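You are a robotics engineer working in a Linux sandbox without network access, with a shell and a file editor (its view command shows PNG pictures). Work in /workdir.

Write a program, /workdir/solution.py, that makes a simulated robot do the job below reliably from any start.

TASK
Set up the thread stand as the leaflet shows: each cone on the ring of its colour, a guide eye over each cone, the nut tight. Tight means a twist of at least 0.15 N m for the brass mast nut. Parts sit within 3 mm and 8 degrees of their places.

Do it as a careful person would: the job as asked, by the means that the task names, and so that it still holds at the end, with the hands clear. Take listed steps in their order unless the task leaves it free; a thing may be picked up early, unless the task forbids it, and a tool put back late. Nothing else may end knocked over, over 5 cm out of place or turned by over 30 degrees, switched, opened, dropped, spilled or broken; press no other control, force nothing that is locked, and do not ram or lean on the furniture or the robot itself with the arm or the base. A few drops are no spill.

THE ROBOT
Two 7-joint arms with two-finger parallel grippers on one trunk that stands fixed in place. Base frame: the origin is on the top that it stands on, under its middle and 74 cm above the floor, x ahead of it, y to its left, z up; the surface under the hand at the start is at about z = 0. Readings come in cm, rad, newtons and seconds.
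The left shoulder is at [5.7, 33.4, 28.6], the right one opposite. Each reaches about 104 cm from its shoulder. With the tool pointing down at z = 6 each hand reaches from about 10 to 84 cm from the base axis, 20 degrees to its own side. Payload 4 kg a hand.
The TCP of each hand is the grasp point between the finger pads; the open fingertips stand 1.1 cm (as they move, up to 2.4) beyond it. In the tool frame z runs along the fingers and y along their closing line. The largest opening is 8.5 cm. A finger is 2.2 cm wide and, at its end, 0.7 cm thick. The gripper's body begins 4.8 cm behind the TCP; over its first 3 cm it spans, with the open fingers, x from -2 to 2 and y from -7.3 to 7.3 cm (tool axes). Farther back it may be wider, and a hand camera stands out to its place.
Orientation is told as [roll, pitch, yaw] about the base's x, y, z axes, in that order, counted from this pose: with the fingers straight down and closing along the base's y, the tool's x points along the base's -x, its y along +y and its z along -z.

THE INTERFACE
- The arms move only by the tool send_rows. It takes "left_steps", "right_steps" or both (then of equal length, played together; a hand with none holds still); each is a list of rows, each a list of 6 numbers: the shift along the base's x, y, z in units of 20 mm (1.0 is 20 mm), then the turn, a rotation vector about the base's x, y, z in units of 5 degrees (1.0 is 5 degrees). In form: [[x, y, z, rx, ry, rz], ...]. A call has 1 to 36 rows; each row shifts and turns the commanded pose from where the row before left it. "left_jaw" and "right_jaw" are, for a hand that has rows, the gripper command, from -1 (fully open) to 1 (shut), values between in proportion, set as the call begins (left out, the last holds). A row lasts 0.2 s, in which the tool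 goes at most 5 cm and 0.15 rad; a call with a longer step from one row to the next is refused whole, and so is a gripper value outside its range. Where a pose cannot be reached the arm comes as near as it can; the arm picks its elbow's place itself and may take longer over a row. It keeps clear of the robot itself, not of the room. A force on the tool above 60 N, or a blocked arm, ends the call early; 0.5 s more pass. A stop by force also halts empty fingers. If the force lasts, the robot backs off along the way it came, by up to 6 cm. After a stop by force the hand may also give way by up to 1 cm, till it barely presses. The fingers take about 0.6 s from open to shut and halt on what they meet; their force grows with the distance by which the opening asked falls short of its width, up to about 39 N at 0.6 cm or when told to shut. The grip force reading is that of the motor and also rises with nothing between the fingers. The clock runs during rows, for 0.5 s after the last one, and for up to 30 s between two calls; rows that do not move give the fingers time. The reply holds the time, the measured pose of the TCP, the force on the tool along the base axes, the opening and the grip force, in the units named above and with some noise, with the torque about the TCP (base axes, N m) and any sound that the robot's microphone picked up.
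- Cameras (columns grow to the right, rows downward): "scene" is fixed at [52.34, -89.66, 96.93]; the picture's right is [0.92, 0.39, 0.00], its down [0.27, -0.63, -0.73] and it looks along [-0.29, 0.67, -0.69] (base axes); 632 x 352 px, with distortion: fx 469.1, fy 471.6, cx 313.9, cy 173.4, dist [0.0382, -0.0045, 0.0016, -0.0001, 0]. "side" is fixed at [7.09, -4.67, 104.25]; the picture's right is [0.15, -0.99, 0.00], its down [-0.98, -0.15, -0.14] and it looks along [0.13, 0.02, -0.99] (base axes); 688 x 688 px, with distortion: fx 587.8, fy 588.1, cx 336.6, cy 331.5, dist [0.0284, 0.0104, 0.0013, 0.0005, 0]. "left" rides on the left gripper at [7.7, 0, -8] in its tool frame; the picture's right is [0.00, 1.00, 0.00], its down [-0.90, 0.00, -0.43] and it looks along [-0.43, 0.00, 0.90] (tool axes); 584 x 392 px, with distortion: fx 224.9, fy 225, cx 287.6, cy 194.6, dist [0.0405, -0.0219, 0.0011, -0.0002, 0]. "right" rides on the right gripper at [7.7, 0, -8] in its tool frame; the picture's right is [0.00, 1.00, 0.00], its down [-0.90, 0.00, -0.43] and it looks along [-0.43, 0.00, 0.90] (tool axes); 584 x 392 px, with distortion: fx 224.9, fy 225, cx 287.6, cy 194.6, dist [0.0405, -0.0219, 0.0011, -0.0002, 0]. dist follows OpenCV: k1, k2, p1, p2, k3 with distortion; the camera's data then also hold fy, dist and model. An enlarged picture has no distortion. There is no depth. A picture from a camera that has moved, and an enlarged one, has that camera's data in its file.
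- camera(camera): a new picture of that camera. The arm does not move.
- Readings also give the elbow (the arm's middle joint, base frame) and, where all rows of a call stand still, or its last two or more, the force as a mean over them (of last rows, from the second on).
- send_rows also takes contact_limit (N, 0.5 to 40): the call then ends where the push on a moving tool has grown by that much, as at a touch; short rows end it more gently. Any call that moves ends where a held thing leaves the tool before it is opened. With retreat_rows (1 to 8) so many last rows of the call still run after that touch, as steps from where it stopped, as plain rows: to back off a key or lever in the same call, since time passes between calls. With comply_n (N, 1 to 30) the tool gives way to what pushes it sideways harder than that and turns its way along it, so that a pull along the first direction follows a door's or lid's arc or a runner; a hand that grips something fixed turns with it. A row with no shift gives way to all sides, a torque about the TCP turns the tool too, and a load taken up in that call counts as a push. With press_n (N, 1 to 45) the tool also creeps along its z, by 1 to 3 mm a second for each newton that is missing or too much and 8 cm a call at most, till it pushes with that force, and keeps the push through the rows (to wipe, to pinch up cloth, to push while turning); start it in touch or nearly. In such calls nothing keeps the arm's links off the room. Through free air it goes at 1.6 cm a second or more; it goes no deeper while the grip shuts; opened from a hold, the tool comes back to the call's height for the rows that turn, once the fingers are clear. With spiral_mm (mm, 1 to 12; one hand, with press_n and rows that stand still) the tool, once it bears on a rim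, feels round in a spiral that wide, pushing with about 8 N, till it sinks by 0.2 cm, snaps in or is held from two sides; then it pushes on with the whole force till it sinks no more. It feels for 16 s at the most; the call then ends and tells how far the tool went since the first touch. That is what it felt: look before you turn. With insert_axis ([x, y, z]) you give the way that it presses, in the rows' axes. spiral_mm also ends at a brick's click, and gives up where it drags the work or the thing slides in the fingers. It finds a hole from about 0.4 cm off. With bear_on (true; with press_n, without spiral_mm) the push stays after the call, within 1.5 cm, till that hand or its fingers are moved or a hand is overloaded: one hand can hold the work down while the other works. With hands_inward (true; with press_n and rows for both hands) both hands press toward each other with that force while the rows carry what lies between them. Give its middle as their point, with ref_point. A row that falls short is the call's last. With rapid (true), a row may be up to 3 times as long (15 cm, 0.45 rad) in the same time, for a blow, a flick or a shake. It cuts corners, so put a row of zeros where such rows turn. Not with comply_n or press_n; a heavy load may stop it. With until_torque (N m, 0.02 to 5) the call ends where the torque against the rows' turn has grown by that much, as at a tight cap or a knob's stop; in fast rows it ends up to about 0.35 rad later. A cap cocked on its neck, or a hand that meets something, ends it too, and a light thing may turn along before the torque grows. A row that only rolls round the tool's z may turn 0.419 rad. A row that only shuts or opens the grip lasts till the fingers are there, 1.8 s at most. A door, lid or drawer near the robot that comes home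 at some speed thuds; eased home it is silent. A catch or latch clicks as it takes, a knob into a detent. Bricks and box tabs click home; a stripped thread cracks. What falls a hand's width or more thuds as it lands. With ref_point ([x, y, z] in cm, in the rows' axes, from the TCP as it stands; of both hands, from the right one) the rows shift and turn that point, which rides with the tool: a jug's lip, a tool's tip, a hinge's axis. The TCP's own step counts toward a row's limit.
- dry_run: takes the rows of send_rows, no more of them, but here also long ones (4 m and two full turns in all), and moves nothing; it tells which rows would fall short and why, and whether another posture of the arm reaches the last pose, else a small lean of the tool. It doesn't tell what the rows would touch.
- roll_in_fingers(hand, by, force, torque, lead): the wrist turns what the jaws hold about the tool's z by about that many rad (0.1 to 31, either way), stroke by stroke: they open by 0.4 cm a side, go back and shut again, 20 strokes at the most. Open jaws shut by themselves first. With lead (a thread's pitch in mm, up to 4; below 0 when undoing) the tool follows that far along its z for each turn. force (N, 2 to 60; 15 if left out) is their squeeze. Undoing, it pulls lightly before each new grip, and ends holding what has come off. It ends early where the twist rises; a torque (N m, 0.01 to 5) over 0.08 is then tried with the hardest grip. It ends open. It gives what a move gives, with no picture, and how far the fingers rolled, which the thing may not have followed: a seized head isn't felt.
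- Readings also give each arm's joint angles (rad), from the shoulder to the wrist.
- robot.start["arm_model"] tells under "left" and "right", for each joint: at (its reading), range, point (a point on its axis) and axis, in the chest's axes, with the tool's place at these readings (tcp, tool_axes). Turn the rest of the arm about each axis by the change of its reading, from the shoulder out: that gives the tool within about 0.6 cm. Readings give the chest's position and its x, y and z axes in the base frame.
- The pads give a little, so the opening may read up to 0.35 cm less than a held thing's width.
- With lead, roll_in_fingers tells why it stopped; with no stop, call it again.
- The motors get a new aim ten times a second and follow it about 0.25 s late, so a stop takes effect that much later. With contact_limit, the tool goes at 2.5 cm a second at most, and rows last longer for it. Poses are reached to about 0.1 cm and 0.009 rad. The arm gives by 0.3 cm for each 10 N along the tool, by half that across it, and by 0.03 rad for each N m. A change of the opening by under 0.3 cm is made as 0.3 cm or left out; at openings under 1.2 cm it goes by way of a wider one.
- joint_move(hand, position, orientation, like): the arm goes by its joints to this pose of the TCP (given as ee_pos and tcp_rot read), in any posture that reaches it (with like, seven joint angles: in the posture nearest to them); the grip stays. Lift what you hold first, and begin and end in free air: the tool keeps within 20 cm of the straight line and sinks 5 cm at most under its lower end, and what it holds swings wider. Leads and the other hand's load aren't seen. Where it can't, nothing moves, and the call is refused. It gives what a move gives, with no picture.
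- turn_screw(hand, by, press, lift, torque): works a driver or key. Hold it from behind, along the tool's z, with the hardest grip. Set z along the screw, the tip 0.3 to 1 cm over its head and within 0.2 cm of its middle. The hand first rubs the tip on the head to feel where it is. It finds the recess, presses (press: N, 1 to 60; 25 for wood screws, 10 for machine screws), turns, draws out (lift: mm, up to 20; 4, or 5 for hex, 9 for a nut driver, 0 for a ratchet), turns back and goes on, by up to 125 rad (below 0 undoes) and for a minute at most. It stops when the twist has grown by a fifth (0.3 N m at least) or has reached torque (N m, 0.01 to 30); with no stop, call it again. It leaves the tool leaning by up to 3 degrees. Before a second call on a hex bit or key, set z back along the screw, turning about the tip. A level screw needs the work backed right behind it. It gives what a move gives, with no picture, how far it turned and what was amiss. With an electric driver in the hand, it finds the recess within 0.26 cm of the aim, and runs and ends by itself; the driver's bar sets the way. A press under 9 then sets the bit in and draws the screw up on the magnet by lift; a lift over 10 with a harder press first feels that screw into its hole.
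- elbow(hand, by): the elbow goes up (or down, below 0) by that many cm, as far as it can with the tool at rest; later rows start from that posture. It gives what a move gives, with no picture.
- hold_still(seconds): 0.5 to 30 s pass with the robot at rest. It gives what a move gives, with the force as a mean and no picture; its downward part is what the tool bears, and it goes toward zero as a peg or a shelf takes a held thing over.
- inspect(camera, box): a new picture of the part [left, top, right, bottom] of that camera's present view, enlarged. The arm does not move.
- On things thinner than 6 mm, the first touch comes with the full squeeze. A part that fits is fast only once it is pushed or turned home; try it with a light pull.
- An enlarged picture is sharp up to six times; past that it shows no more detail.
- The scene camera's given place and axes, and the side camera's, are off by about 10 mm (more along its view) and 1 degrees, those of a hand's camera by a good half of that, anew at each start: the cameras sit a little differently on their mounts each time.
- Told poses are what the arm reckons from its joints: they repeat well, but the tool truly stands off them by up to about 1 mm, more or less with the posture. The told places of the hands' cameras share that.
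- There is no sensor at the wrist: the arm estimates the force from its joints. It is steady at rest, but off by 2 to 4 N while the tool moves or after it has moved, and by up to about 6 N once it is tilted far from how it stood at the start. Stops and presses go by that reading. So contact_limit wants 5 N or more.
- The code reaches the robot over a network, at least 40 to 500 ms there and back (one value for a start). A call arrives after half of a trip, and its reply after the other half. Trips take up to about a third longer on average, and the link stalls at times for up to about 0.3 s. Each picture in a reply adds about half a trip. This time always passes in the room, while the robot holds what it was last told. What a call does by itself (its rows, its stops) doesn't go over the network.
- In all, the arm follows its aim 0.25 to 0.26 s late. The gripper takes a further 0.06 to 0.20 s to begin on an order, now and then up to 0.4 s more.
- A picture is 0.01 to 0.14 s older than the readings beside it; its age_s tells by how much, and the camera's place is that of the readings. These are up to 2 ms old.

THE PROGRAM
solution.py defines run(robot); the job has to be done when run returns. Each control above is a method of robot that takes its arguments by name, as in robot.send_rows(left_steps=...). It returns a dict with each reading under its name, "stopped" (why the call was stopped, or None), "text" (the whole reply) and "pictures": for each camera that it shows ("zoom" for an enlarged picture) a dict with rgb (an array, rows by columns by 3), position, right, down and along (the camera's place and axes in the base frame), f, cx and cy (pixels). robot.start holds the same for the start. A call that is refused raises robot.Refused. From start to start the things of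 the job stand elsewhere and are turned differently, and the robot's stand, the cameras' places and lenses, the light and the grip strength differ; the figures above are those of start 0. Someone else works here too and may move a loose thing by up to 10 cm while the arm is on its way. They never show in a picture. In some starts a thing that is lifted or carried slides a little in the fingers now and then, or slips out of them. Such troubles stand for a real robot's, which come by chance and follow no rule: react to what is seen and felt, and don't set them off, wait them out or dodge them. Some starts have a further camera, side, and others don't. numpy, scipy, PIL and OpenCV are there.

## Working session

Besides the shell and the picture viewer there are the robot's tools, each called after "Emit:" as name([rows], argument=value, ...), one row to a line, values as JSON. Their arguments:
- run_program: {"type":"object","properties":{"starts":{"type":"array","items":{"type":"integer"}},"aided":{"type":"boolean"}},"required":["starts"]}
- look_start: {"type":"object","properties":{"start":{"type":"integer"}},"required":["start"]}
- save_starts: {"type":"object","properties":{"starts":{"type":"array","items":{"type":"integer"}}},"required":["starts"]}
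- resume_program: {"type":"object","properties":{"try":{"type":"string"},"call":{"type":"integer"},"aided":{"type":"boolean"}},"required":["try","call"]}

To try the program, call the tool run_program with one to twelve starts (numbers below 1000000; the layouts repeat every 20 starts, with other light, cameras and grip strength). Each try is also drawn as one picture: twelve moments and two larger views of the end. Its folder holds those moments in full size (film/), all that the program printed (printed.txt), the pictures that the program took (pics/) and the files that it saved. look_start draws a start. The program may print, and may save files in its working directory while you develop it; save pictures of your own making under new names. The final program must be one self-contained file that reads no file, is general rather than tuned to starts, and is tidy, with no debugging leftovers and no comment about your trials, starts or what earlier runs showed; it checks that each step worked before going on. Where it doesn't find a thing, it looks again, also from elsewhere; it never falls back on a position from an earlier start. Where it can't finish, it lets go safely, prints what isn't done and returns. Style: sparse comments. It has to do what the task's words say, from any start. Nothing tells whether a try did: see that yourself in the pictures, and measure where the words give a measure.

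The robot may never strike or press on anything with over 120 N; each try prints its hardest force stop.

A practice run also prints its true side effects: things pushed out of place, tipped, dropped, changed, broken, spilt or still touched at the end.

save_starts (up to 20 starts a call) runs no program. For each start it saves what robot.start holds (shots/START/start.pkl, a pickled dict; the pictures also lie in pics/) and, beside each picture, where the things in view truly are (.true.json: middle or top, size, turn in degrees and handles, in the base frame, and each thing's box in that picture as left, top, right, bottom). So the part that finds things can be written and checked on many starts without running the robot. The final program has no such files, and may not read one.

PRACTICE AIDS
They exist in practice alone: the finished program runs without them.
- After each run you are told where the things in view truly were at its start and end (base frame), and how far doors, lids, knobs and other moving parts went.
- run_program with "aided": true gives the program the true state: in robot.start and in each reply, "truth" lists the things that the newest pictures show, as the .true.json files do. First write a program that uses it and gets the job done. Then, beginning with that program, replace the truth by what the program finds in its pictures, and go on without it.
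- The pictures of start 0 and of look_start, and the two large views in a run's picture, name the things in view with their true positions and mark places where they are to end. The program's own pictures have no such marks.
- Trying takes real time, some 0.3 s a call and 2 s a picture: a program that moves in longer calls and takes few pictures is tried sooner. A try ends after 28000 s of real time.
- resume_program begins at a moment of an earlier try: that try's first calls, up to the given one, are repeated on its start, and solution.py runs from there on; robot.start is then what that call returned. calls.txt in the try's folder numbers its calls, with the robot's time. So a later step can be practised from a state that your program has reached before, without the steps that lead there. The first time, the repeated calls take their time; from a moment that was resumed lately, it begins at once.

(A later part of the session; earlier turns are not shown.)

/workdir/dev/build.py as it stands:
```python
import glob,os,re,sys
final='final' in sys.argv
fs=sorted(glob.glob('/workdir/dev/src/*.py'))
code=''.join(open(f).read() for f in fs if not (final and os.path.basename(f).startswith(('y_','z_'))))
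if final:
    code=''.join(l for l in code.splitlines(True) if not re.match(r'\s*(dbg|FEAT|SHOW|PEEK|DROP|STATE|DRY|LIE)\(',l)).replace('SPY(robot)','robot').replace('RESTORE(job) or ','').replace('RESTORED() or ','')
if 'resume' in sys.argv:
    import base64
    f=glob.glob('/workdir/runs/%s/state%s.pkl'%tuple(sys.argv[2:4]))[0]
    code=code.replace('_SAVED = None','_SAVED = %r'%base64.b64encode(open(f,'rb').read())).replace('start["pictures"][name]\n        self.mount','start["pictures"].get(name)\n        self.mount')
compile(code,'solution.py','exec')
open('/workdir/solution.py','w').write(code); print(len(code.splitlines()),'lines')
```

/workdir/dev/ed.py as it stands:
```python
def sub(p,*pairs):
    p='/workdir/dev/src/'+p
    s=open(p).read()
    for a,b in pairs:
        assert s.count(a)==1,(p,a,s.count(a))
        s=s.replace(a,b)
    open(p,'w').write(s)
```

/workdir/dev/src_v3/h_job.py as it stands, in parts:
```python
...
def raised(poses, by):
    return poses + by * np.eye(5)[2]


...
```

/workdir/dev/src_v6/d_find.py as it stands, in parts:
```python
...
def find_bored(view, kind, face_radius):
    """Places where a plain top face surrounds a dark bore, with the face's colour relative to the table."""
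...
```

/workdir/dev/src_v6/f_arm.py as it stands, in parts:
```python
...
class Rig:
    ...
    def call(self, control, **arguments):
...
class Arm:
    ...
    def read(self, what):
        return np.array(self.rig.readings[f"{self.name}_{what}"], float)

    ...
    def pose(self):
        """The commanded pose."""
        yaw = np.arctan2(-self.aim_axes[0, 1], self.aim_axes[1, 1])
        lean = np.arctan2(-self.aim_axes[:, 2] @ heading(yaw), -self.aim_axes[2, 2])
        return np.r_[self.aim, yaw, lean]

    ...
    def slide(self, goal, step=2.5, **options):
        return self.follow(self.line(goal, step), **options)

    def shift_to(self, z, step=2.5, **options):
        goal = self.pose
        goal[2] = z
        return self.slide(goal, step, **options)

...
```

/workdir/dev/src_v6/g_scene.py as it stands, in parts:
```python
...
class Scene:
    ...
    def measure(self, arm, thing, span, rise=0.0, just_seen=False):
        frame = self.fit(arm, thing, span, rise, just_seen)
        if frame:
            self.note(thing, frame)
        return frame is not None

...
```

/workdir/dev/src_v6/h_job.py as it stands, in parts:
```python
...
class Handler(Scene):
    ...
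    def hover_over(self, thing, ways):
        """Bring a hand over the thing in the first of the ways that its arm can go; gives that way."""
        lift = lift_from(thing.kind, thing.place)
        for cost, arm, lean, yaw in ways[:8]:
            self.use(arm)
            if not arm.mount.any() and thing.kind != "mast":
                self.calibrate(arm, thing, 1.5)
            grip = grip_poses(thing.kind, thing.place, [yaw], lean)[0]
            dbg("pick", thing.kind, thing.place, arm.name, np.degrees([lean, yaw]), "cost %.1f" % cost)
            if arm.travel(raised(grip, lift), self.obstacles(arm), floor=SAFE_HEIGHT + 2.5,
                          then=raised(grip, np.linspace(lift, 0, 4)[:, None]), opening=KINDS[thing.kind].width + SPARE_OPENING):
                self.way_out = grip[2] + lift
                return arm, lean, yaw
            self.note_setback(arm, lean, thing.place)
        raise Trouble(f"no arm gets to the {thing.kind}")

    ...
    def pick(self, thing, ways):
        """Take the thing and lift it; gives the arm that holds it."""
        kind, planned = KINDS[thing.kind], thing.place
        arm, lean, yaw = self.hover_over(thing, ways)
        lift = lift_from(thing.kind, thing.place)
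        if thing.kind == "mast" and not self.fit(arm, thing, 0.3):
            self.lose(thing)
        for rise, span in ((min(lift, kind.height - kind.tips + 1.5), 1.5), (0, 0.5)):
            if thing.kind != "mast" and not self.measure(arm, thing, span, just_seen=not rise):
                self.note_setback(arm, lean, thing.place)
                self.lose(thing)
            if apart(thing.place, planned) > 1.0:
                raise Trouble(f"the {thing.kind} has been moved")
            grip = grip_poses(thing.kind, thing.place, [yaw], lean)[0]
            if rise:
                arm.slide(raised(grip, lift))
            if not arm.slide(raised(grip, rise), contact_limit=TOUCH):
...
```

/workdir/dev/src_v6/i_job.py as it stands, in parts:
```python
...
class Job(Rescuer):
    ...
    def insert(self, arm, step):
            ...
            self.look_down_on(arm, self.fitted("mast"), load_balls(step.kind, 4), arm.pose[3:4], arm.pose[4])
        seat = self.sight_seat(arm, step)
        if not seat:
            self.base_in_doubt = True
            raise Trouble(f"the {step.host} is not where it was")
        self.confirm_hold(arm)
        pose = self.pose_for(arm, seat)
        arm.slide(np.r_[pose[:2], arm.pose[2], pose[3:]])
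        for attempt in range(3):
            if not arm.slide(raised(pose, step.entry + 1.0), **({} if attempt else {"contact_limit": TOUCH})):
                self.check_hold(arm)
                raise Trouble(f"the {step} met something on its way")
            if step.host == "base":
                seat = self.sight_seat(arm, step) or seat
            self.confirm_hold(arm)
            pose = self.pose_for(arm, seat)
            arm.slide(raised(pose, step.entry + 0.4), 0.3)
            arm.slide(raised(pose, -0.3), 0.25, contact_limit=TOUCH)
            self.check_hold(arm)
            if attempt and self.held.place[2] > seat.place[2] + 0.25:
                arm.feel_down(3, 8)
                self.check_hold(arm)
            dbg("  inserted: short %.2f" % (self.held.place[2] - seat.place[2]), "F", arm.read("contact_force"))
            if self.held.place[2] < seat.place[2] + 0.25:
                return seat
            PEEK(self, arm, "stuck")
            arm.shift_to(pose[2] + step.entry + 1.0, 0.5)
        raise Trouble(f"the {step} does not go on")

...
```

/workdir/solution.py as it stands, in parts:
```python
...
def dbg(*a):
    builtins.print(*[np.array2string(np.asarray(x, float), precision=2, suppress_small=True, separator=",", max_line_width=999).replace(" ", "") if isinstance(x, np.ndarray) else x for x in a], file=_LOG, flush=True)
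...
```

```bash
cd /workdir; cat dev/src/f_arm.py; cat dev/src/e_room.py
```

```text
# Motion

WRIST_BACK = 31.0
WRIST_SPAN = (25.0, 71.5)
ELBOW_REACH = 49.0
TWIST_RANGE = np.radians([8, 318])


def raised(poses, by):
    return poses + by * np.eye(5)[2]


def at_height(poses, z):
    return np.c_[poses[:, :2], z, poses[:, 3:]]


class Rig:
    """The robot with its newest readings."""

    def __init__(self, robot):
        self.robot = robot
        self.readings = robot.start

    def call(self, control, **arguments):
        try:
            reply = getattr(self.robot, control)(**arguments)
        except self.robot.Refused as refusal:
            raise Trouble(f"{control} was refused: {refusal}") from refusal
        if "left_ee_pos" in reply:
            self.readings = reply
        return reply


class Arm:
    def __init__(self, rig, name):
        self.rig, self.name, self.side = rig, name, HANDS[name]
        start = rig.robot.start
        self.shoulder = np.add(start["chest position"], start["arm_model"][name]["point"][1])
        self.lens = start["pictures"][name]
        self.mount = np.zeros(6)
        self.calibrated = self.emptied = False
        self.aim, self.aim_axes = self.place, self.axes

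    def read(self, what):
        return np.array(self.rig.readings[f"{self.name}_{what}"], float)

    @property
    def place(self):
        return self.read("ee_pos")

    @property
    def axes(self):
        return Rotation.from_euler("xyz", self.read("tcp_rot")).as_matrix() @ FINGERS_DOWN

    @property
    def opening(self):
        return float(self.read("opening"))

    @property
    def pose(self):
        """The commanded pose."""
        yaw = np.arctan2(-self.aim_axes[0, 1], self.aim_axes[1, 1])
        lean = np.arctan2(-self.aim_axes[:, 2] @ heading(yaw), -self.aim_axes[2, 2])
        return np.r_[self.aim, yaw, lean]

    def balls(self):
        """Balls that fill the arm as it stands."""
        elbow, wrist = self.read("elbow"), self.place - WRIST_BACK * self.axes[:, 2]
        links = np.vstack([np.linspace(self.shoulder, elbow, 6)[1:], np.linspace(elbow, wrist, 5)[1:]])
        hand = np.linspace(wrist, self.place - 6 * self.axes[:, 2], 4)
        return [np.r_[point, 7.0] for point in links] + [np.r_[point, 10.0] for point in hand]

    @property
    def elbow_sag(self):
        """How far the elbow is below the highest place that it could have."""
        elbow, axis = self.read("elbow") - self.shoulder, self.place - WRIST_BACK * self.axes[:, 2] - self.shoulder
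        axis /= np.linalg.norm(axis)
        out = elbow - (elbow @ axis) * axis
        return float(np.linalg.norm(out) * np.hypot(*axis[:2]) - out[2])

    def to_polar(self, poses):
        """(radius, bearing, z, twist, lean) about the shoulder; the last joint bounds the twist."""
        poses = np.asarray(poses, float)
        dx, dy = poses[..., 0] - self.shoulder[0], poses[..., 1] - self.shoulder[1]
        bearing = np.arctan2(dy, dx)
        twist = (self.side * (poses[..., 3] - bearing) + 0.3) % (2 * np.pi) - 0.3
        return np.stack([np.hypot(dx, dy), bearing, poses[..., 2], twist, poses[..., 4]], -1)

    def from_polar(self, polar):
        radius, bearing, z, twist, lean = np.moveaxis(np.asarray(polar, float), -1, 0)
        return np.stack([self.shoulder[0] + radius * np.cos(bearing), self.shoulder[1] + radius * np.sin(bearing),
                         z, bearing + self.side * twist, lean], -1)

    def reach_margin(self, poses):
        poses = np.atleast_2d(poses)
        span = np.linalg.norm(poses[:, :3] - WRIST_BACK * tool_axes(poses)[:, :, 2] - self.shoulder, axis=1)
        return np.minimum(span - WRIST_SPAN[0], WRIST_SPAN[1] - span)

    def can_take(self, poses):
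        twist = self.to_polar(np.atleast_2d(poses))[:, 3]
        return (self.reach_margin(poses) > 0) & (twist >= TWIST_RANGE[0]) & (twist <= TWIST_RANGE[1])

    def trace(self, corners):
        """Poses a row apart along a line through polar corners."""
        poses = []
        for start, end in zip(corners, corners[1:]):
            fine = self.from_polar(np.linspace(start, end, 9))
            shift = np.linalg.norm(np.diff(fine[:, :3], axis=0), axis=1).max() * 8
            turn = np.hypot(*(fine[-1, 3:] - fine[0, 3:]))
            if shift > 0.02 or turn > 0.002:
                poses.append(self.from_polar(np.linspace(start, end, int(max(shift / 3.5, turn / 0.135)) + 2)[1:]))
        return np.vstack(poses) if poses else self.from_polar(corners[-1:])

    def routes(self, goal, obstacles, opening, load, floor):
        """Ways to the goal that rise, swing round the shoulder and come down: clear and short ones first."""
        start, end = self.to_polar(self.pose), self.to_polar(goal)
        expected = np.pi - 0.3 - self.read("joint angles")[6]
        start[3] = expected + wrap(start[3] - expected)
        ends = np.array([self.pose, goal])
        least = min(0.3, *(obstacles.clearance(ends, opening, load) - 0.2))
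        wanted = min(3.0, *(obstacles.clearance(at_height(ends, np.maximum(ends[:, 2], floor)), opening, load) - 0.2))
        ranked = []
        for rise, radius, timing, slope in product((0, 4, 9, 16, 24), (None, 30, 24, 19, 38), (0.5, 0, 1), (0, 1)):
            if slope and abs(start[2] - end[2]) < 5:
                continue
            first, last = start.copy(), end.copy()
            first[2], last[2] = np.maximum([start[2], end[2]] if slope else [max(start[2], end[2])] * 2, floor) + rise
            out, back = first.copy(), last.copy()
            # Swinging round with a far leaning hand would flip the wrist.
            for corner in (out, back):
                corner[0], corner[4] = radius or corner[0], corner[4] * (abs(corner[4]) < 0.8)
            if timing == 0.5:
                middle = [out, back]
            else:
                turned = (out if timing == 0 else back).copy()
                turned[3:] = (back if timing == 0 else out)[3:]
                middle = [out, turned, back]
            path = self.trace([start, first, *middle, last, end])
            gaps = obstacles.clearance(path, opening, load)
            short = min(self.reach_margin(path).min() - min(0, *self.reach_margin(ends)), 0)
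            cost = len(path) + 60 * (wanted - gaps[path[:, 2] > floor - 0.1].min(initial=wanted)) - 40 * short + 10 * slope
            if gaps.min() > least:
                ranked.append((cost, len(ranked), path))
                if len(ranked) == 1 and cost == len(path):
                    yield ranked.pop()[2]
        yield from (path for _, _, path in sorted(ranked)[:5])

    def rows(self, poses, start=None):
        places = np.vstack([self.aim if start is None else start[:3], np.asarray(poses)[:, :3]])
        axes = [self.aim_axes if start is None else tool_axes(start), *tool_axes(poses)]
        turns = np.degrees([turn_between(a, b) for a, b in zip(axes, axes[1:])])
        return np.hstack([np.diff(places, axis=0) / 2, turns / 5]).tolist()

    def falls_short(self, poses):
        picks = np.unique(np.linspace(0, len(poses) - 1, 36).round().astype(int))
        reply = self.rig.call("dry_run", **{f"{self.name}_steps": self.rows(poses[picks])})
        DRY(self, reply)
        return "fall short" in reply["text"]

    def follow(self, poses, opening=None, **options):
        """Send the hand through the poses; False if it was stopped or fell short."""
        poses = np.atleast_2d(poses)
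        if opening is not None:
            options[f"{self.name}_jaw"] = float(np.clip(1 - opening / 4.25, -1, 1))
        for first in range(0, len(poses), 36):
            leg, origin = poses[first:first + 36], self.aim
            reply = self.rig.call("send_rows", **{f"{self.name}_steps": self.rows(leg)}, **options)
            self.aim, self.aim_axes = leg[-1, :3].copy(), tool_axes(leg[-1])
            miss, twist = self.place - self.aim, turn_between(self.aim_axes, self.axes)
            dbg("    move", self.name, leg[-1], "miss", miss, twist * 1000, "F", self.read("contact_force"), "sag %.0f" % self.elbow_sag, "E", self.read("elbow").round(), "j", self.read("joint angles")[4:6], "o", self.opening, (reply["stopped"] or "")[:200], reply.get("sound", ""))
            self.emptied |= "left the tool" in (reply["stopped"] or "")
            if reply["stopped"] or np.linalg.norm(miss) > 0.6 or np.linalg.norm(twist) > 0.04:
                self.resync(origin if "contact_limit" in options else None)
                return False
            self.aim = self.aim + 0.2 * miss
            self.aim_axes = turn_matrix(0.2 * twist) @ self.aim_axes
        return True

    def resync(self, origin=None):
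        """After a stop the commanded pose is where the tool got to, on the line from `origin` if it kept to one."""
        place = self.place
        if origin is not None and np.linalg.norm(self.aim - origin) > 0.01:
            along = (self.aim - origin) / np.linalg.norm(self.aim - origin)
            on_line = origin + along * ((place - origin) @ along)
            if np.linalg.norm(on_line - place) < 0.3 and np.linalg.norm(turn_between(self.aim_axes, self.axes)) < 0.02:
                self.aim = on_line
                return
        self.aim, self.aim_axes = place, self.axes

    def line(self, goal, step=2.5):
        start = self.pose
        change = np.array(goal, float) - start
        change[3] = wrap(change[3])
        count = int(max(np.linalg.norm(change[:3]) / step, np.hypot(*change[3:]) / 0.12)) + 1
        return start + np.linspace(0, 1, count + 1)[1:, None] * change

    def slide(self, goal, step=2.5, **options):
        return self.follow(self.line(goal, step), **options)

    def shift_to(self, z, step=2.5, **options):
        goal = self.pose
        goal[2] = z
        return self.slide(goal, step, **options)

    def set_jaws(self, opening):
        self.emptied = False
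        self.follow([self.pose] * (3 + int(abs(opening - self.opening) / 2.5)), opening)

    def feel_down(self, width, force):
        """Feel for a hole in a spiral `width` mm wide, and push into it."""
        reply = self.rig.call("send_rows", **{f"{self.name}_steps": [[0] * 6] * 3}, press_n=force, spiral_mm=width,
                              insert_axis=[0, 0, -1])
        dbg("    spiral", reply["text"][-300:])
        self.resync()

    def mind_elbow(self, obstacles):
        """Put the elbow up again where it has swung far out, or toward a wall."""
        if self.elbow_sag > (0.4 if obstacles.wall_gap(self.read("elbow")) < 18 else 8):
            dbg("    ELBOW wall gap %.1f sag %.1f" % (obstacles.wall_gap(self.read("elbow")), self.elbow_sag))
            self.rig.call("elbow", hand=self.name, by=self.elbow_sag + 0.5)
            dbg("    ELBOW raised, wall gap %.1f sag now %.1f" % (obstacles.wall_gap(self.read("elbow")), self.elbow_sag), self.place - self.aim)
            self.resync()

    def follow_route(self, path, obstacles, opening):
        if obstacles.wall_gap(self.shoulder) > ELBOW_REACH:
            return self.follow(path, opening)
        for first in range(0, len(path), 2):
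            if not self.follow(path[first:first + 2], opening):
                return False
            self.mind_elbow(obstacles)
        return True

    def travel(self, goal, obstacles, load=(), floor=0.0, then=None, opening=None, reshape=None):
        """Go to the goal by a clear route, reshaped if that is in reach, from which the poses `then` are in reach too."""
        self.mind_elbow(obstacles)
        width = max(self.opening, opening or 0)
        for route in islice(self.routes(np.asarray(goal, float), obstacles, width, load, floor), 3):
            for path in (reshape(route), route) if reshape else (route,):
                if not self.falls_short(path if then is None else np.vstack([path, then])):
                    return self.follow_route(path, obstacles, opening)
        return False

    def camera_pose(self, camera, yaw, lean=0.0):
        """The pose that puts the hand's camera at a point."""
        pose = np.array([0, 0, 0, yaw, lean], float)
        pose[:3] = camera - tool_axes(pose) @ HAND_CAMERA
        return pose

    def picture(self, box=None):
        if box is None:
            return View(self.rig.call("camera", camera=self.name)["pictures"][self.name], self.mount)
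        return View(self.rig.call("inspect", camera=self.name, box=[int(v) for v in box])["pictures"]["zoom"], self.mount)

    def look_at(self, points, margin):
        """An enlarged picture of the points with `margin` cm around them."""
        told = np.column_stack([[0, 1, 0], [-0.9026, 0, -0.4305], [-0.4305, 0, 0.9026]])
        right, down, along = (self.axes @ told).T
        view = View(dict(self.lens, position=self.place + self.axes @ HAND_CAMERA, right=right, down=down, along=along),
                    self.mount)
        points = np.atleast_2d(points)
        pixels, pad = view.project(points), margin * view.pixels_per_cm(points.mean(0))
        low, high = pixels.min(0) - pad, pixels.max(0) + pad
        half = view.size / 2 * np.clip(((high - low) / view.size).max(), 1 / 6, 1)
        middle = np.clip((low + high) / 2, half, view.size - half)
        return self.picture([*np.ceil(middle - half), *np.floor(middle + half)])


# Clearances

ROBOT_POSTS = [(0, 0, 5.6, 0, 7), (3, 0, 3.8, 7, 17), (-2, 0, 4.2, 7, 17), (-7, 0, 4.5, 7, 17), (0, 0, 2.6, 0, 120),
               (6, 33, 5.0, 0, 20), (6, 33, 7.0, 21, 35), (6, -33, 5.0, 0, 20), (6, -33, 7.0, 21, 35)]


def hand_balls(opening):
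    """Balls (x, y, z, radius) in the tool frame that fill the hand and wrist."""
    half, tip = opening / 2, finger_reach(opening)
    balls = [(0, 0, -7, 2.2), (0, 0, -11.5, 4.2), (0, 0, -16, 4.2), (0, 0, -21, 4.5), (0, 0, -26, 4.8),
             (0, 0, -31, 6), (5.5, 0, -15, 2.4)]
    for side in (-1, 1):
        balls += [(0, 2.5 * side, -7, 2.2), (-4.2, side, -9.6, 1.6), (-4.2, side, -11, 1.6),
                  (6.8, 1.1 * side, -9.8, 1.9), (9.0, 1.1 * side, -8.8, 1.9), (5.5, 2.8 * side, -15, 2.4),
                  (0, (half + 0.75) * side, tip - 3.1, 1.2)]
        for x in (-1, 1):
            balls += [(0.75 * x, (half + 0.35) * side, tip - 0.35, 0.38), (0.4 * x, (half + 0.7) * side, tip - 1.6, 0.8),
                      (0.6 * x, (half + 1.85) * side, tip - 5.1, 1.3), (0.7 * x, 5.3 * side, -7, 1.5)]
    return np.array(balls)


@dataclass
class Obstacles:
    """Upright posts (x, y, radius, foot, top), balls (x, y, z, radius) and leaflets (x, y, yaw) backed by a wall."""
    posts: list
    balls: list
    leaflets: list

    def wall_gap(self, points):
        gaps = [LEAFLET_DEPTH - (points - [x, y, 0]) @ heading(yaw) for x, y, yaw in self.leaflets[:1]]
        return gaps[0] if gaps else np.full(points.shape[:-1], 99.0)

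    def gap(self, points):
        x, y, z = np.moveaxis(points, -1, 0)
        gap = self.wall_gap(points) - 1.5
        for px, py, radius, foot, top in self.posts:
            out, over = np.hypot(x - px, y - py) - radius, np.maximum(z - top, foot - z if foot else -99)
            gap = np.minimum(gap, np.where((out > 0) & (over > 0), np.hypot(out, over), np.maximum(out, over)))
        for ball in self.balls:
            gap = np.minimum(gap, np.linalg.norm(points - ball[:3], axis=-1) - ball[3])
        for px, py, yaw in self.leaflets:
            offset = points - [px, py, 0]
            depth, across = offset @ heading(yaw), np.abs(offset @ heading(yaw + np.pi / 2))
            face = (z * LEAFLET_RUN - depth * LEAFLET_HEIGHT) / np.hypot(LEAFLET_RUN, LEAFLET_HEIGHT)
            gap = np.minimum(gap, np.maximum.reduce([face, across - LEAFLET_WIDTH / 2, z - LEAFLET_HEIGHT]) - 1.0)
        return gap

    def clearance(self, poses, opening, load=()):
        """For each pose, the least gap of the hand and its load (balls about the TCP, upright) to anything."""
        poses, balls = np.atleast_2d(poses), hand_balls(opening)
        points = poses[:, None, :3] + np.einsum("nij,kj->nki", tool_axes(poses), balls[:, :3])
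        gaps = self.gap(points) - balls[:, 3]
        bulky = balls[:, 3] > 1.4
        gaps[:, bulky] = np.minimum(gaps[:, bulky], points[:, bulky, 2] - balls[bulky, 3])
        if len(load):
            load = np.array(load)
            gaps = np.hstack([gaps, self.gap(poses[:, None, :3] + load[:, :3]) - load[:, 3]])
        return gaps.min(1)
```

```bash
cd /workdir/dev; python3 - <<'E'
from ed import sub
sub('i_job.py',
 ("""        for attempt in range(3):
            if not arm.slide(raised(pose, step.entry + 1.0), **""","""        hover = step.entry + (2.0 if step.kind == "mast" else 1.0)
        for attempt in range(3):
            if not arm.slide(raised(pose, hover), **"""),
 ("arm.shift_to(pose[2] + step.entry + 1.0, 0.5)","arm.shift_to(pose[2] + hover, 0.5)"))
sub('h_job.py',("not self.measure(arm, thing, span, just_seen=not rise)","not self.measure(arm, thing, span, 0.1, just_seen=not rise)"))
E
cat src/d_find.py src/d_tumbled.py src/h_rescue.py
```

```text
# Finding things from afar

CORNERS = np.array([[0, 0], [1, 0], [1, 1], [0, 1]])


def log_colours(view, points):
    return np.log(view.sample(view.project(points)) + 6)


def typical(values):
    values = values.reshape(-1, values.shape[-1])
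    values = values[~np.isnan(values).any(1)]
    return np.median(values, 0) if len(values) else np.full(values.shape[1], np.nan)


def colour_name(tint):
    """The name of a log colour taken relative to a grey."""
    red, green, blue = tint
    if red - green > 0.6 and red - blue > 0.5:
        return "red"
    if min(red, green) - blue > 0.4:
        return "yellow"
    if blue - red > 0.25 and blue - green > 0.2:
        return "blue"
    if green - red > 0.2 and green - blue > 0.15:
        return "green"
    return ""


class Level:
    """A view redrawn from above on the level plane at height z, in log colours."""

    def __init__(self, view, z, cell=0.125):
        corners = view.on_level(view.size * CORNERS, z)[:, :2]
        span = 1.7 * (view.place[2] - z)
        self.low = np.maximum(corners.min(0), view.place[:2] - span)
        high = np.maximum(np.minimum(corners.max(0), view.place[:2] + span), self.low + 1)
        self.z, self.cell = z, cell
        x, y = (np.arange(a, b, cell) for a, b in zip(self.low, high))
        self.colours = log_colours(view, np.stack(np.broadcast_arrays(x[:, None], y[None, :], z), -1))
        self.light = self.colours.mean(2)

    def around(self, image, radius, count):
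        pad = int(radius / self.cell) + 2
        wide = np.pad(image, pad, constant_values=np.nan)
        rows, columns = image.shape
        steps = np.round(circle([0, 0, 0], radius / self.cell, count)[:, :2]).astype(int) + pad
        return np.stack([wide[i:i + rows, j:j + columns] for i, j in steps])

    def peaks(self, contrasts, spare, least, most=12):
        """Places where all but `spare` of the contrasts exceed `least`, with their scores."""
        contrasts = np.sort(np.nan_to_num(contrasts, nan=-0.1), axis=0)
        score = cv2.GaussianBlur(contrasts[spare:spare + 3].mean(0), (0, 0), 1.0)
        width = int(2.0 / self.cell) | 1
        tops = np.argwhere((score == cv2.dilate(score, np.ones((width, width)))) & (contrasts[spare] > least))
        tops = sorted(tops, key=lambda top: -score[tuple(top)])[:most]
        return [(np.r_[self.low + top * self.cell, self.z], float(score[tuple(top)])) for top in tops]


def ground_colour(view, place, radius):
    return typical(log_colours(view, circle([place[0], place[1], 0], radius, 24)))


def on_foot(top, kind):
    return top - KINDS[kind].height * UP


def find_washers(view):
    level = Level(view, 0.5, 0.2)
    contrasts = level.around(level.light, 3.3, 16) - level.around(level.light, 2.1, 16)
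    for place, score in level.peaks(contrasts, 3, 0.12):
        face = log_colours(view, np.vstack([circle(place, radius) for radius in (1.1, 1.6, 2.1)]))
        tint = typical(face) - ground_colour(view, place, 3.6)
        uneven = np.nanmedian(np.abs(face - typical(face)))
        FEAT("washer", place, score, tint.mean(), np.ptp(tint), tint[0] - tint[2], uneven)
        if -1.3 < tint.mean() < -0.25 and np.ptp(tint) < 0.3 and uneven < 0.12:
            yield Thing("washer", place * [1, 1, 0], score=score)


def find_bored(view, kind, face_radius):
    """Places where a plain top face surrounds a dark bore, with the face's colour relative to the table."""
    level = Level(view, KINDS[kind].height)
    bore = cv2.GaussianBlur(level.light, (0, 0), 1.0)
    for place, score in level.peaks(level.around(level.light, face_radius, 12) - bore, 0, 0.2):
        face = log_colours(view, np.vstack([circle(place, face_radius * share) for share in (0.85, 1.15)]))
        if np.isnan(face).any():
            continue
        rim = log_colours(view, circle(place, 2.2 * face_radius + 0.3)).mean(1)
        drop = np.nanquantile(typical(face).mean() - np.r_[rim, typical(face).mean()], 0.75)
        yield place, score, typical(face) - ground_colour(view, place, 4.5), float(face.std(0).max()), drop


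def find_holders(view):
    for place, score, tint, uneven, drop in find_bored(view, "holder", 0.9):
        FEAT("holder", place, score, tint.mean(), tint[0] - tint[2], tint[1] - tint[2], uneven, drop)
        if score > 0.7 and tint.mean() > 0.15 and 0 < tint[0] - tint[2] < 0.65 and uneven < 0.14 and drop > 0.2:
            yield Thing("holder", on_foot(place, "holder"), score=score)


def find_nuts(view):
    for place, score, tint, uneven, drop in find_bored(view, "nut", 0.75):
        outside = typical(log_colours(view, circle(place, 2.3))) - ground_colour(view, place, 4.5)
        FEAT("nut", place, score, tint.mean(), tint[0] - tint[2], tint[1] - tint[2], uneven, outside[0] - outside[2])
        if tint[0] - tint[2] > 0.7 and tint[1] - tint[2] > 0.5 and uneven < 0.25 and outside[0] - outside[2] < 0.3:
            yield Thing("nut", on_foot(place, "nut"), score=score)


def cone_colour(view, top):
    """The commonest colour of the thread under a cone's white tube, and its share."""
    white = typical(log_colours(view, circle(top, 1.14)))
    names = [colour_name(tint) for tint in log_colours(view, circle(top - UP, 1.8, 24)) - white]
    colour = max(("green", *RING_COLOURS), key=names.count)
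    return colour, names.count(colour) / len(names)


def find_cones(view):
    level = Level(view, KINDS["cone"].height, 0.08)
    pale = level.colours.min(2)
    contrasts = level.around(pale, 1.14, 16) - np.maximum(level.around(pale, 0.75, 16), level.around(pale, 0.3, 16))
    for place, score in level.peaks(contrasts, 2, 0.2):
        colour, share = cone_colour(view, place)
        FEAT("cone", place, score, share)
        if score > 0.35 and share > 0.35:
            yield Thing("cone", on_foot(place, "cone"), colour=colour, score=score)


def find_guides(view):
    level = Level(view, 1.1)
    contrasts = level.around(level.light, 2.0, 16) - level.around(level.light, 0.7, 16)
    yaws = np.radians(np.arange(0, 120, 2.0))
    along = heading(yaws[:, None, None] + THIRD * np.arange(3)[:, None])
    across = np.cross(UP, along)
    for place, _ in level.peaks(contrasts, 7, 0.2):
        best = (0, None, None)
        for dx, dy in product(np.arange(-0.4, 0.5, 0.2), repeat=2):
            hub = np.array([place[0] + dx, place[1] + dy, 0.45])
            arms = hub + along * np.array([2.6, 3.4, 4.2])[:, None]
            light = [log_colours(view, points).mean(-1) for points in
                     (arms, arms + 0.8 * across, arms - 0.8 * across, hub + PIN_CIRCLE * along + 0.33 * across,
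                      hub + PIN_CIRCLE * along - 0.33 * across)]
            dark = np.nan_to_num(np.minimum(light[1], light[2]) - light[0]).mean(2)
            eyes = np.nan_to_num(np.minimum(light[3], light[4]) - light[0][..., 2:])[..., 0]
            scores = np.sort(np.minimum(dark, 0.6) + np.minimum(eyes, 1.5) / 2, axis=1) @ [0.2, 0.6, 0.2]
            scores = np.where(np.median(dark, axis=1) > 0.15, scores, 0)
            best = max(best, (scores.max(), hub, yaws[scores.argmax()]), key=lambda entry: entry[0])
        FEAT("guide", place, best[0])
        if best[0] > 0.55:
            yield Thing("guide", best[1] * [1, 1, 0], best[2], score=best[0])


def find_blocks(view):
    level = Level(view, 0.8, 0.25)
    warm = level.colours[..., 0] - level.colours[..., 2]
    contrasts = level.around(warm, 2.7, 16) - level.around(warm, 5.2, 16)
    sides = heading(np.radians(np.arange(0, 90, 3.0))[:, None, None] + np.arange(4)[:, None] * np.pi / 2)
    rim = np.array([-2.75, -1.4, 0, 1.4, 2.75])[:, None] * np.cross(UP, sides)
    for place, _ in level.peaks(contrasts, 5, 0.35):
        best = (0, None)
        for dx, dy in product(np.arange(-0.9, 1.0, 0.3), repeat=2):
            middle = place + [dx, dy, 0]
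            inner, outer = (log_colours(view, middle + rim + sides * reach) @ [1, 0, -1] for reach in (2.8, 3.8))
            score = np.sort(np.nan_to_num(inner - outer).reshape(len(sides), -1), axis=1)[:, 4:9].mean(1).max()
            best = max(best, (score, middle), key=lambda entry: entry[0])
        if best[1] is None:
            continue
        tint = typical(log_colours(view, circle(best[1], 2.6))) - ground_colour(view, best[1], 5.5)
        FEAT("block", place, best[0], tint[0] - tint[2], tint[0] - tint[1])
        if best[0] > 0.55 and 0.1 < tint[0] - tint[1] < 0.7:
            yield Thing("block", best[1] * [1, 1, 0], score=best[0])


def ring_colour(view, centre):
    white = typical(log_colours(view, circle(centre, 3.8)))
    red, green, blue = typical(log_colours(view, circle(centre, 3.1))) - white
    leads = {"red": red - green, "yellow": green - blue, "blue": blue - green}
    return max(leads, key=leads.get)


def find_bases(view):
    """A pale disc with three rings; its yaw points to one of the pins."""
    level = Level(view, DISC_TOP, 0.25)
    pale = level.colours.min(2)
    yaws = np.radians(np.arange(0, 120, 3.0))
    pins = PIN_CIRCLE * heading(yaws[:, None, None] + THIRD * np.arange(3)[:, None])
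    for place, _ in level.peaks(level.around(pale, 9.0, 24) - level.around(pale, 10.2, 24), 10, 0.15, 4):
        outside, inside = (log_colours(view, pins + circle(place, radius)).min(-1) for radius in (3.85, 3.0))
        scores = np.clip(np.nan_to_num(outside - inside), -0.4, 0.4).mean((1, 2))
        FEAT("base", place, scores.max())
        if scores.max() > 0.07:
            yield Thing("base", place * [1, 1, 0], yaws[scores.argmax()], score=scores.max())


FINDERS = {"washer": find_washers, "holder": find_holders, "cone": find_cones, "guide": find_guides,
           "nut": find_nuts, "block": find_blocks}


def leaflet_scores(views, guesses):
    """How well a pale board stands out along its outline, for each guess (x, y, yaw) of its lower edge."""
    half, shares = LEAFLET_WIDTH / 2, np.linspace(0.08, 0.92, 6)
    length = np.hypot(LEAFLET_RUN, LEAFLET_HEIGHT)
    slope = np.array([LEAFLET_RUN, 0, LEAFLET_HEIGHT]) / length
    sideways = np.array([0, 1.0, 0])
    edges = [(slope * height + sideways * half * (2 * share - 1), slope * way)
             for height, way in ((0, -1), (length, 1)) for share in shares]
    edges += [(slope * length * share + sideways * half * way, sideways * way) for way in (-1, 1) for share in shares]
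    spots, outward = np.array(edges).transpose(1, 0, 2)
    local = np.stack([spots - 1.2 * outward, spots + 1.6 * outward])
    local[..., 2] = np.maximum(local[..., 2], 0)
    along = heading(guesses[:, 2])[:, None, None]
    points = (np.c_[guesses[:, :2], np.zeros(len(guesses))][:, None, None] + local[..., :1] * along
              + local[..., 1:2] * np.cross(UP, along) + local[..., 2:] * UP)
    total = np.zeros(len(guesses))
    for view in views:
        pale = view.sample(view.project(points), np.log(view.rgb.min(2) + 6))
        contrast = np.clip(np.nan_to_num(pale[:, 0] - pale[:, 1]), -0.4, 0.4)
        facing = np.einsum("nj,nj->n", view.place - points[:, 0, 0], slope[0] * UP - slope[2] * along[:, 0, 0]) > 3
        total += contrast.mean(1) * facing
    return total / 0.4


def find_leaflet(views, near):
    """The middle of the lower edge and the yaw of the leaflet that faces a point."""
    yaws, depths, offsets = np.meshgrid(np.radians(np.arange(-100, 101, 4)), np.arange(12, 46, 1.5), np.arange(-30, 31, 2))
    yaws, depths, offsets = yaws.ravel(), depths.ravel()[:, None], offsets.ravel()[:, None]
    guesses = np.c_[(near + depths * heading(yaws) + offsets * heading(yaws + np.pi / 2))[:, :2], yaws]
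    for shrink in (1, 0.5, 0.25):
        scores = leaflet_scores(views, guesses)
        nudges = np.array(list(product((-1, 0, 1), repeat=3))) * [1, 1, 0.04] * shrink
        guesses = (guesses[np.argsort(-scores)[:30], None] + nudges).reshape(-1, 3)
    scores = leaflet_scores(views, guesses)
    return tuple(guesses[scores.argmax()]), scores.max()


# Finding a part that has fallen
#
# A lie is its middle and its axis; its body is bounded by two rims (radius, height over the middle).

BODIES = {"washer": [(2.7, -0.37), (2.7, 0.37)], "holder": [(1.88, -1.7), (1.42, 1.7)], "cone": [(2.88, -4.12), (2.17, 3.69)]}
RESTING_TILTS = {"washer": [0, 0.25, 0.5, 0.8], "holder": [0, 1.69, 1.69, np.pi], "cone": [0, 1.66, 1.66, 1.66]}


def unit(vectors):
    return vectors / np.maximum(np.linalg.norm(vectors, axis=-1, keepdims=True), 1e-9)


def body_points(kind, lies):
    middles, axes = lies[..., None, :3], lies[..., None, 3:]
    across, ring = unit(np.cross(axes, [0.6, 0.8, -0.4])), circle([0, 0, 0], 1, 20)
    spokes = ring[:, :1] * across + ring[:, 1:2] * np.cross(axes, across)
    return np.concatenate([middles + z * axes + radius * spokes for radius, z in BODIES[kind]], -2)


def lowest(kind, lies):
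    return body_points(kind, lies)[..., 2].min(-1)


class Silhouettes:
    """Tells how well lies of a part agree with some views; `ground` is the table's log colour."""

    def __init__(self, views, ground, kind, colour, base_place):
        self.views, self.kind, self.base_place, self.layers = views, kind, base_place, []
        self.dice = np.random.default_rng(0)
        for view in views:
            tint = np.log(view.rgb + 6) - ground.astype(np.float32)
            red, green, blue = np.moveaxis(tint, -1, 0)
            leads = {"washer": [-0.35 - tint.mean(2), 0.55 - np.ptp(tint, axis=2)],
                     "holder": [3 * (red - blue - 0.06), 2 * (0.6 - red + blue), tint.mean(2) + 1.1],
                     "red": [red - green - 0.5], "yellow": [green - blue - 0.55], "blue": [blue - green - 0.1]}
            self.layers.append(np.dstack([tint, np.clip(np.min(leads[colour or kind], 0) / 0.25, 0, 1)]))

    def agreement(self, view, layers, lies, width):
        """The share of the silhouette that has the part's colour inside and another outside, and a holder's dark bore."""
        pixels = view.project(body_points(self.kind, lies))
        corners = np.take_along_axis(pixels, (pixels @ circle([0, 0, 0], 1, 24)[:, :2].T).argmax(1)[..., None], 1)
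        sides = np.roll(corners, -1, 1) - corners
        spots = corners[:, :, None] + sides[:, :, None] * np.array([[0.15], [0.5], [0.85]])
        step = unit(sides[..., ::-1] * [1, -1])[:, :, None] * max(width * view.pixels_per_cm(lies[0, :3]), 1.5)
        inside, outside, within = (np.nan_to_num(view.sample(points, layers)) for points in
                                   (spots - step, spots + step, 0.7 * spots + 0.3 * pixels.mean(1)[:, None, None]))
        contrast = np.abs(inside - outside)[..., :3].max(-1)
        scores = np.average((inside[..., 3] * contrast / (contrast + 0.15)).mean(2), 1, np.linalg.norm(sides, axis=2) + 1e-6)
        scores *= within[..., 3].mean((1, 2))
        if self.kind == "holder":
            facing = np.sum(unit(view.place - lies[:, :3]) * lies[:, 3:], 1, keepdims=True)
            bore = view.sample(view.project(lies[:, :3] + np.sign(facing) * BODIES["holder"][1][1] * lies[:, 3:]), layers)
            dark = np.clip(within[..., :3].mean((1, 2, 3)) - np.nan_to_num(bore[:, :3]).mean(1), 0, 0.8) / 0.8
            scores *= 1 - 0.4 * np.abs(facing[:, 0]) * (1 - dark)
        return scores

    def scores(self, lies, width):
        return np.mean([self.agreement(view, layers, lies, width) for view, layers in zip(self.views, self.layers)], 0)

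    def unsunk(self, lies):
        """The lies, lifted out of the table and the base."""
        on_disc = np.linalg.norm(lies[:, :2] - self.base_place[:2], axis=1) < DISC_RADIUS - 1.5
        return lies + np.outer(np.maximum(DISC_TOP * on_disc - lowest(self.kind, lies), 0), np.eye(6)[2])

    def improve(self, lies):
        """The best lie and its score after a random search from these."""
        for spread in np.geomspace(0.5, 0.03, 12):
            trials = self.dice.choice(lies, 250) + self.dice.normal(size=(250, 6)) * spread * np.repeat([1, 0.45], 3)
            trials[:, 3:] = unit(trials[:, 3:])
            lies = self.unsunk(np.vstack([lies, trials, lies * [1, 1, 1, -1, -1, -1]]))
            scores = self.scores(lies, 0.08 + 0.6 * spread)
            lies = lies[np.argsort(-scores)[:12]]
        return lies[0], scores.max()

    def search(self, is_free, count=12000):
        """Likely lies with their scores, the best first: at different places in one view, differently turned in several."""
        view = self.views[0]
        pixels = self.dice.permutation(np.argwhere(cv2.blur(self.layers[0][..., 3], (5, 5)) > 0.6))[:count, ::-1]
        tilts, yaws = self.dice.choice(RESTING_TILTS[self.kind], count)[:, None], self.dice.uniform(0, 2 * np.pi, count)
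        lies = np.c_[np.zeros((count, 3)), heading(yaws) * np.sin(tilts) + UP * np.cos(tilts)]
        pixels = pixels[is_free(view.on_level(pixels, 2.5))]
        if not len(pixels):
            return []
        heights = self.dice.choice([0, 0, 0, DISC_TOP, DISC_TOP, 3], count) - lowest(self.kind, lies)
        lies[:, :3] = view.on_level(self.dice.choice(pixels, count), heights[:, None])
        lies, found = lies[np.argsort(-self.scores(self.unsunk(lies), 0.5))], []
        weights = np.repeat([0.4, 0] if len(self.views) == 1 else [0, 1.2], 3)
        while len(lies) and len(found) < 6:
            alike = np.linalg.norm((lies - lies[0]) * weights, axis=1) < 1
            found.append(self.improve(lies[alike][:12]))
            lies = lies[~alike]
        return sorted((entry for entry in found if is_free(entry[0][:3])), key=lambda entry: -entry[1])


# Standing a fallen part up

PICK_LEANS = np.radians(np.arange(-35, 60, 10))
PUT_LEANS = {"washer": (-0.6, 1.0), "holder": (-0.6, 1.15), "cone": (-0.7, 1.3)}
LYING = 1.67
GRIP_OVER_MIDDLE = {"washer": 0.0, "holder": 0.2, "cone": 1.3}
LEAST_AGREEMENT = {"washer": 0.65, "holder": 0.43, "cone": 0.4}
PAST_FINGERS = [95, 0, 489, 264]


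class Rescuer(Handler):
    """Finds a part that has fallen out of the fingers, and stands it on the table again."""

    def could_lie_at(self, points, kind, camera, near, within):
        """Whether the points are in the open near a place, and not in line with a known thing that looks alike."""
        free = Obstacles(ROBOT_POSTS, [], self.leaflets).gap(points) > -0.5
        free &= np.linalg.norm((points - near)[..., :2], axis=-1) < within
        for thing in self.things:
            if thing.kind == kind or (kind, thing.kind) == ("holder", "base"):
                middle = thing.place + KINDS[thing.kind].height / 2 * UP
                free &= np.linalg.norm(np.cross(middle - camera, unit(points - camera)), axis=-1) > 1.2
        return free

    def lies_in(self, views, overview, step, near, within):
        silhouettes = Silhouettes(views, typical(np.log(overview.rgb + 6)), step.kind, step.colour, self.base.place)
        return silhouettes.search(lambda points: self.could_lie_at(points, step.kind, views[0].place, near, within))

    def examine(self, step, place):
        """How the step's part lies near a place, as close views from three sides tell; None if it is not there."""
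        arm = self.look_round(place)
        if not arm:
            return None
        overview, views = arm.picture(), []
        for offset in ([-3, -8, 25], [-11, 0, 24], [-3, 8, 25]):
            poses = [arm.camera_pose(place + turn_matrix(yaw * UP) @ offset, yaw) for yaw in arm.pose[3] + NEAREST_FIRST]
            if self.go_to_any(arm, poses):
                views.append(arm.look_at(place, KINDS[step.kind].height / 2 + 4))
        found = self.lies_in(views, overview, step, place, 3) if len(views) > 1 else []
        LIE(self, step, place, overview, views, found)
        return found[0][0] if found and found[0][1] > LEAST_AGREEMENT[step.kind] else None

    def leaning_costs(self, arm, kind, poses, obstacles):
        """The wrist leans best to the side."""
        costs = self.pose_costs(arm, poses, SAFE_HEIGHT, obstacles, KINDS[kind].width + SPARE_OPENING)
        return costs + 8 * np.maximum(np.abs(np.sin(poses[:, 4]) * np.cos(arm.to_polar(poses)[:, 3])) - 0.3, 0)

    def righting_grips(self, kind, lie):
        """Ways (arm, pose, lean) to grip the part across its level diameter, the best first.

        At that lean of the hand it is upright, or else on its side, to be stood up in a second go. A holder in a
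        corner may also be taken by its ends.
        """
        part, middle = KINDS[kind], lie[:3]
        axis = lie[3:] * (np.sign(lie[5]) if kind == "washer" else 1)
        yaws = np.arctan2(axis[1], axis[0]) + YAWS
        askew = np.abs(heading(yaws + np.pi / 2) @ axis)
        yaws = yaws[(askew < 0.1) | (askew > 0.97) & (kind == "holder")]
        options = np.array(list(product(yaws, PICK_LEANS, (0.2, 0.5, 0.9), [0] if kind == "washer" else [0, LYING, -LYING])))
        yaws, leans, depths, tilts = options.T
        poses = np.c_[np.zeros((len(yaws), 3)), yaws, leans]
        poses[:, :3] = middle + GRIP_OVER_MIDDLE[kind] * axis + tool_axes(poses)[:, :, 2] * (depths - finger_reach(part.width))[:, None]
        askew = np.abs(heading(yaws + np.pi / 2) @ axis)
        wanted = np.where(askew > 0.5, 0, wrap(leans + tilts - np.arctan2(heading(yaws) @ axis, axis[2])))
        put_leans = np.clip(wanted, *PUT_LEANS[kind])
        awry = np.abs(wanted - put_leans)
        costs = np.where((awry < 0.25) & ((askew < 0.5) | (tilts == 0)), 14 * awry + 18 * askew - 3 * depths, np.inf)
        costs += 13 * (tilts != 0) + 4 * leans**2 + 3 * put_leans**2 + 5 * np.maximum(-leans, 0) + 5 * np.maximum(-put_leans, 0)
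        core = min(part.width, part.height) / 2
        body = [np.r_[middle + along * axis, core] for along in np.linspace(-1, 1, 4) * (part.height / 2 - core)]
        obstacles = Obstacles([*self.obstacles().posts, (*middle[:2], 50, 0, 0)], body, self.leaflets)
        ways = {}
        for arm in self.arms:
            totals = costs + self.leaning_costs(arm, kind, poses, obstacles) + 1.5 * (arm in self.resting)
            totals += [4 * self.setbacks[(arm, lean, *middle // 2)] for lean in leans]
            for k in np.argsort(totals)[:np.isfinite(totals).sum()]:
                ways.setdefault((arm, tilts[k], yaws[k] // 1, leans[k] // 0.35), (totals[k], arm, poses[k], put_leans[k]))
        return [way[1:] for way in sorted(ways.values(), key=lambda way: way[0])]

    def righting_puts(self, arm, kind, lie, grip, lean):
        """Poses at this lean that put the gripped part down on a free spot, the best first."""
        spots, obstacles = self.free_spots(Thing(kind, lie[:3]))[:15], self.obstacles()
        poses = np.array([[*spot.place, yaw, lean] for spot, yaw in product(spots, YAWS[::3])])
        middles, axes = np.einsum("nij,kj->kni", tool_axes(poses), np.array([lie[:3] - grip[:3], lie[3:]]) @ tool_axes(grip))
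        poses[:, 2] -= lowest(kind, np.c_[poses[:, :3], axes])
        room = obstacles.gap(body_points(kind, np.c_[poses[:, :3], axes])).min(1)
        regrips = np.c_[poses[:, :3] + axes + UP, np.arctan2(-axes[:, 1], -axes[:, 0]), np.full(len(poses), -0.4)]
        poses[:, :3] -= middles
        twists = arm.to_polar(poses)[:, 3]
        costs = self.leaning_costs(arm, kind, poses, obstacles) + np.arange(len(poses)) / 100 - np.minimum(room, 4)
        costs += 2 * np.abs(np.cos(twists)) + 0.5 * np.abs(twists - arm.to_polar(grip)[3])
        if abs(axes[0, 2]) < 0.5:
            costs += np.min([self.leaning_costs(other, kind, regrips, obstacles) for other in self.arms], 0).clip(0, 20)
        costs = np.where(room > 1, costs, np.inf).reshape(len(spots), -1)
        picks = [row * costs.shape[1] + k for row in np.argsort(costs.min(1))[:3] for k in best_apart(costs[row], 3)]
        return poses[sorted(picks, key=costs.ravel().take)]

    def stand_up(self, kind, lie):
        """Take the fallen part and turn it in the air; where it is put down is to be looked at again."""
        opening, swing = KINDS[kind].width + SPARE_OPENING, KINDS[kind].height / 2 + 2.5
        self.look_again_at(lie[:3])
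        for arm, grip, lean in self.righting_grips(kind, lie)[:12]:
            self.use(arm)
            obstacles, above = self.obstacles(arm), raised(grip, SAFE_HEIGHT + swing - grip[2])
            puts = self.righting_puts(arm, kind, lie, grip, lean)
            dbg("  righting", arm.name, grip[:3], np.degrees([*grip[3:], lean]), len(puts))
            if len(puts) and arm.travel(above, obstacles, floor=above[2], then=np.linspace(above, grip, 5), opening=opening):
                puts = [put for put in puts if not arm.falls_short(arm.trace(arm.to_polar([above, raised(put, above[2] - put[2]), put])))]
                if puts:
                    break
        else:
            raise Trouble(f"no arm gets to the fallen {kind}")
        self.note_setback(arm, grip[4], lie[:3])
        self.way_out = above[2]
        if not (arm.slide(raised(grip, swing + 1)) and arm.slide(grip, contact_limit=TOUCH) and self.close_on(arm, kind)):
            raise Trouble(f"the fingers got no hold of the fallen {kind}")
        PEEK(self, arm, "gripped")
        arm.shift_to(above[2], 1.2)
        for put in (*puts, grip):
            if arm.travel(raised(put, 3), obstacles, [[0, 0, 0, swing]], floor=above[2], then=put[None]):
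                arm.slide(raised(put, -0.5), 0.3, contact_limit=TOUCH)
                break
        PEEK(self, arm, "put")
        self.look_again_at(arm.place)
        arm.set_jaws(opening)
        self.back_out()

    def rescue(self, step, overview, refuted):
        """Look in an overview for the step's part lying fallen, and set it right."""
        for guess, score in self.lies_in([overview], overview, step, self.lost_at, 35):
            dbg("  candidate", guess, "%.2f" % score)
            if score > LEAST_AGREEMENT[step.kind] - 0.05 and all(apart(guess, place) > 2.5 for place in refuted):
                lie = self.examine(step, guess[:3])
                if lie is not None:
                    self.stand_up(step.kind, lie)
                    raise Trouble(f"the {step} had fallen")
                refuted.append(guess)
```

```bash
cd /workdir/dev; python3 - <<'E'
from ed import sub
sub('h_job.py',("for cost, arm, lean, yaw in ways[:8]:","for _, arm, lean, yaw in ways[:8]:"),(', np.degrees([lean, yaw]), "cost %.1f" % cost)',', np.degrees([lean, yaw]))'))
sub('f_arm.py',("""        reply = self.rig.call("send_rows", **{f"{self.name}_steps": [[0] * 6] * 3}, press_n=force, spiral_mm=width,
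                              insert_axis=[0, 0, -1])
        dbg("    spiral", reply["text"][-300:])
""","""        self.rig.call("send_rows", **{f"{self.name}_steps": [[0] * 6] * 3}, press_n=force, spiral_mm=width, insert_axis=[0, 0, -1])
        dbg("    spiral", self.rig.readings["text"][-300:])
"""))
sub('d_find.py',("for place, score, tint, uneven, drop in find_bored(view, \"nut\", 0.75):","for place, score, tint, uneven, _ in find_bored(view, \"nut\", 0.75):"))
E
python3 build.py final; cd ..; python3 -m pyflakes solution.py; python3 -m pycodestyle --max-line-length=140 solution.py | head; awk '{ if (length($0)>130) n++ } END {print n" long"}' solution.py; awk '{print length($0)}' solution.py | sort -n | tail -5
python3 - <<'E'
import ast,collections,re
src=open('/workdir/solution.py').read(); t=ast.parse(src)
# unused locals / args / names
for f in ast.walk(t):
    if isinstance(f,ast.FunctionDef):
        st={n.id for n in ast.walk(f) if isinstance(n,ast.Name) and isinstance(n.ctx,ast.Store)}|{a.arg for a in f.args.args}
        ld={n.id for n in ast.walk(f) if isinstance(n,ast.Name) and isinstance(n.ctx,ast.Load)}
        u=st-ld-{'_','self'}
        if u: print('unused in',f.name,u)
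words=collections.Counter(re.findall(r'[A-Za-z_]\w*',src))
for n in ast.walk(t):
    if isinstance(n,(ast.FunctionDef,ast.ClassDef)) and words[n.name]<2: print('unused def',n.name)
    if isinstance(n,ast.Attribute) and isinstance(n.ctx,ast.Store) and words[n.attr]<2: print('unused attr',n.attr)
for n in t.body:
    if isinstance(n,ast.Assign):
        for m in ast.walk(n.targets[0]):
            if isinstance(m,ast.Name) and words[m.id]<2: print('unused const',m.id)
import builtins
defined={n.id for n in ast.walk(t) if isinstance(n,ast.Name) and isinstance(n.ctx,ast.Store)}|{n.name for n in ast.walk(t) if isinstance(n,(ast.FunctionDef,ast.ClassDef,ast.ExceptHandler))}|{a.arg for n in ast.walk(t) if isinstance(n,ast.arguments) for a in n.args+[x for x in (n.vararg,n.kwarg) if x]}|{(a.asname or a.name) for n in ast.walk(t) if isinstance(n,(ast.Import,ast.ImportFrom)) for a in n.names}|set(dir(builtins))
print('undefined',{n.id for n in ast.walk(t) if isinstance(n,ast.Name)}-defined)
E
grep -n "#" solution.py; tail -c 300 solution.py | cat -A | tail -4
```

```text
1936 lines
10 long
136
138
140
142
142
unused def run
unused def __str__
undefined set()
64:# Pictures
118:# The parts
119:#
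120:# An outline has a row for each edge point: place, tangent, outward normal, facing and shade. Facing 1 shows only
121:# from the side that it faces, -1 only from behind. Shade 1 is lighter inside, -1 darker. 0 is either.
220:# Finding things from afar
446:# Fitting outlines
576:# Finding a part that has fallen
577:#
578:# A lie is its middle and its axis; its body is bounded by two rims (radius, height over the middle).
670:# Clearances
730:# Motion
858:            # Swinging round with a far leaning hand would flip the wrist.
991:# Knowing where things are
1184:# Handling parts
1191:# Search spans and freedoms for a held part that sits as it was taken, or that has slid.
1424:        # The bright mast hardly shows against a pale ground; the opening tells that it is there.
1500:# Standing a fallen part up
1633:# The job
        print("The hands could not be got clear.")$
    print("Not done: " + ", ".join(job.undone()) + "." if job.undone() else "The thread stand is set up.")$
$
$
python3.13: No module named pyflakes
python3.13: No module named pycodestyle
```

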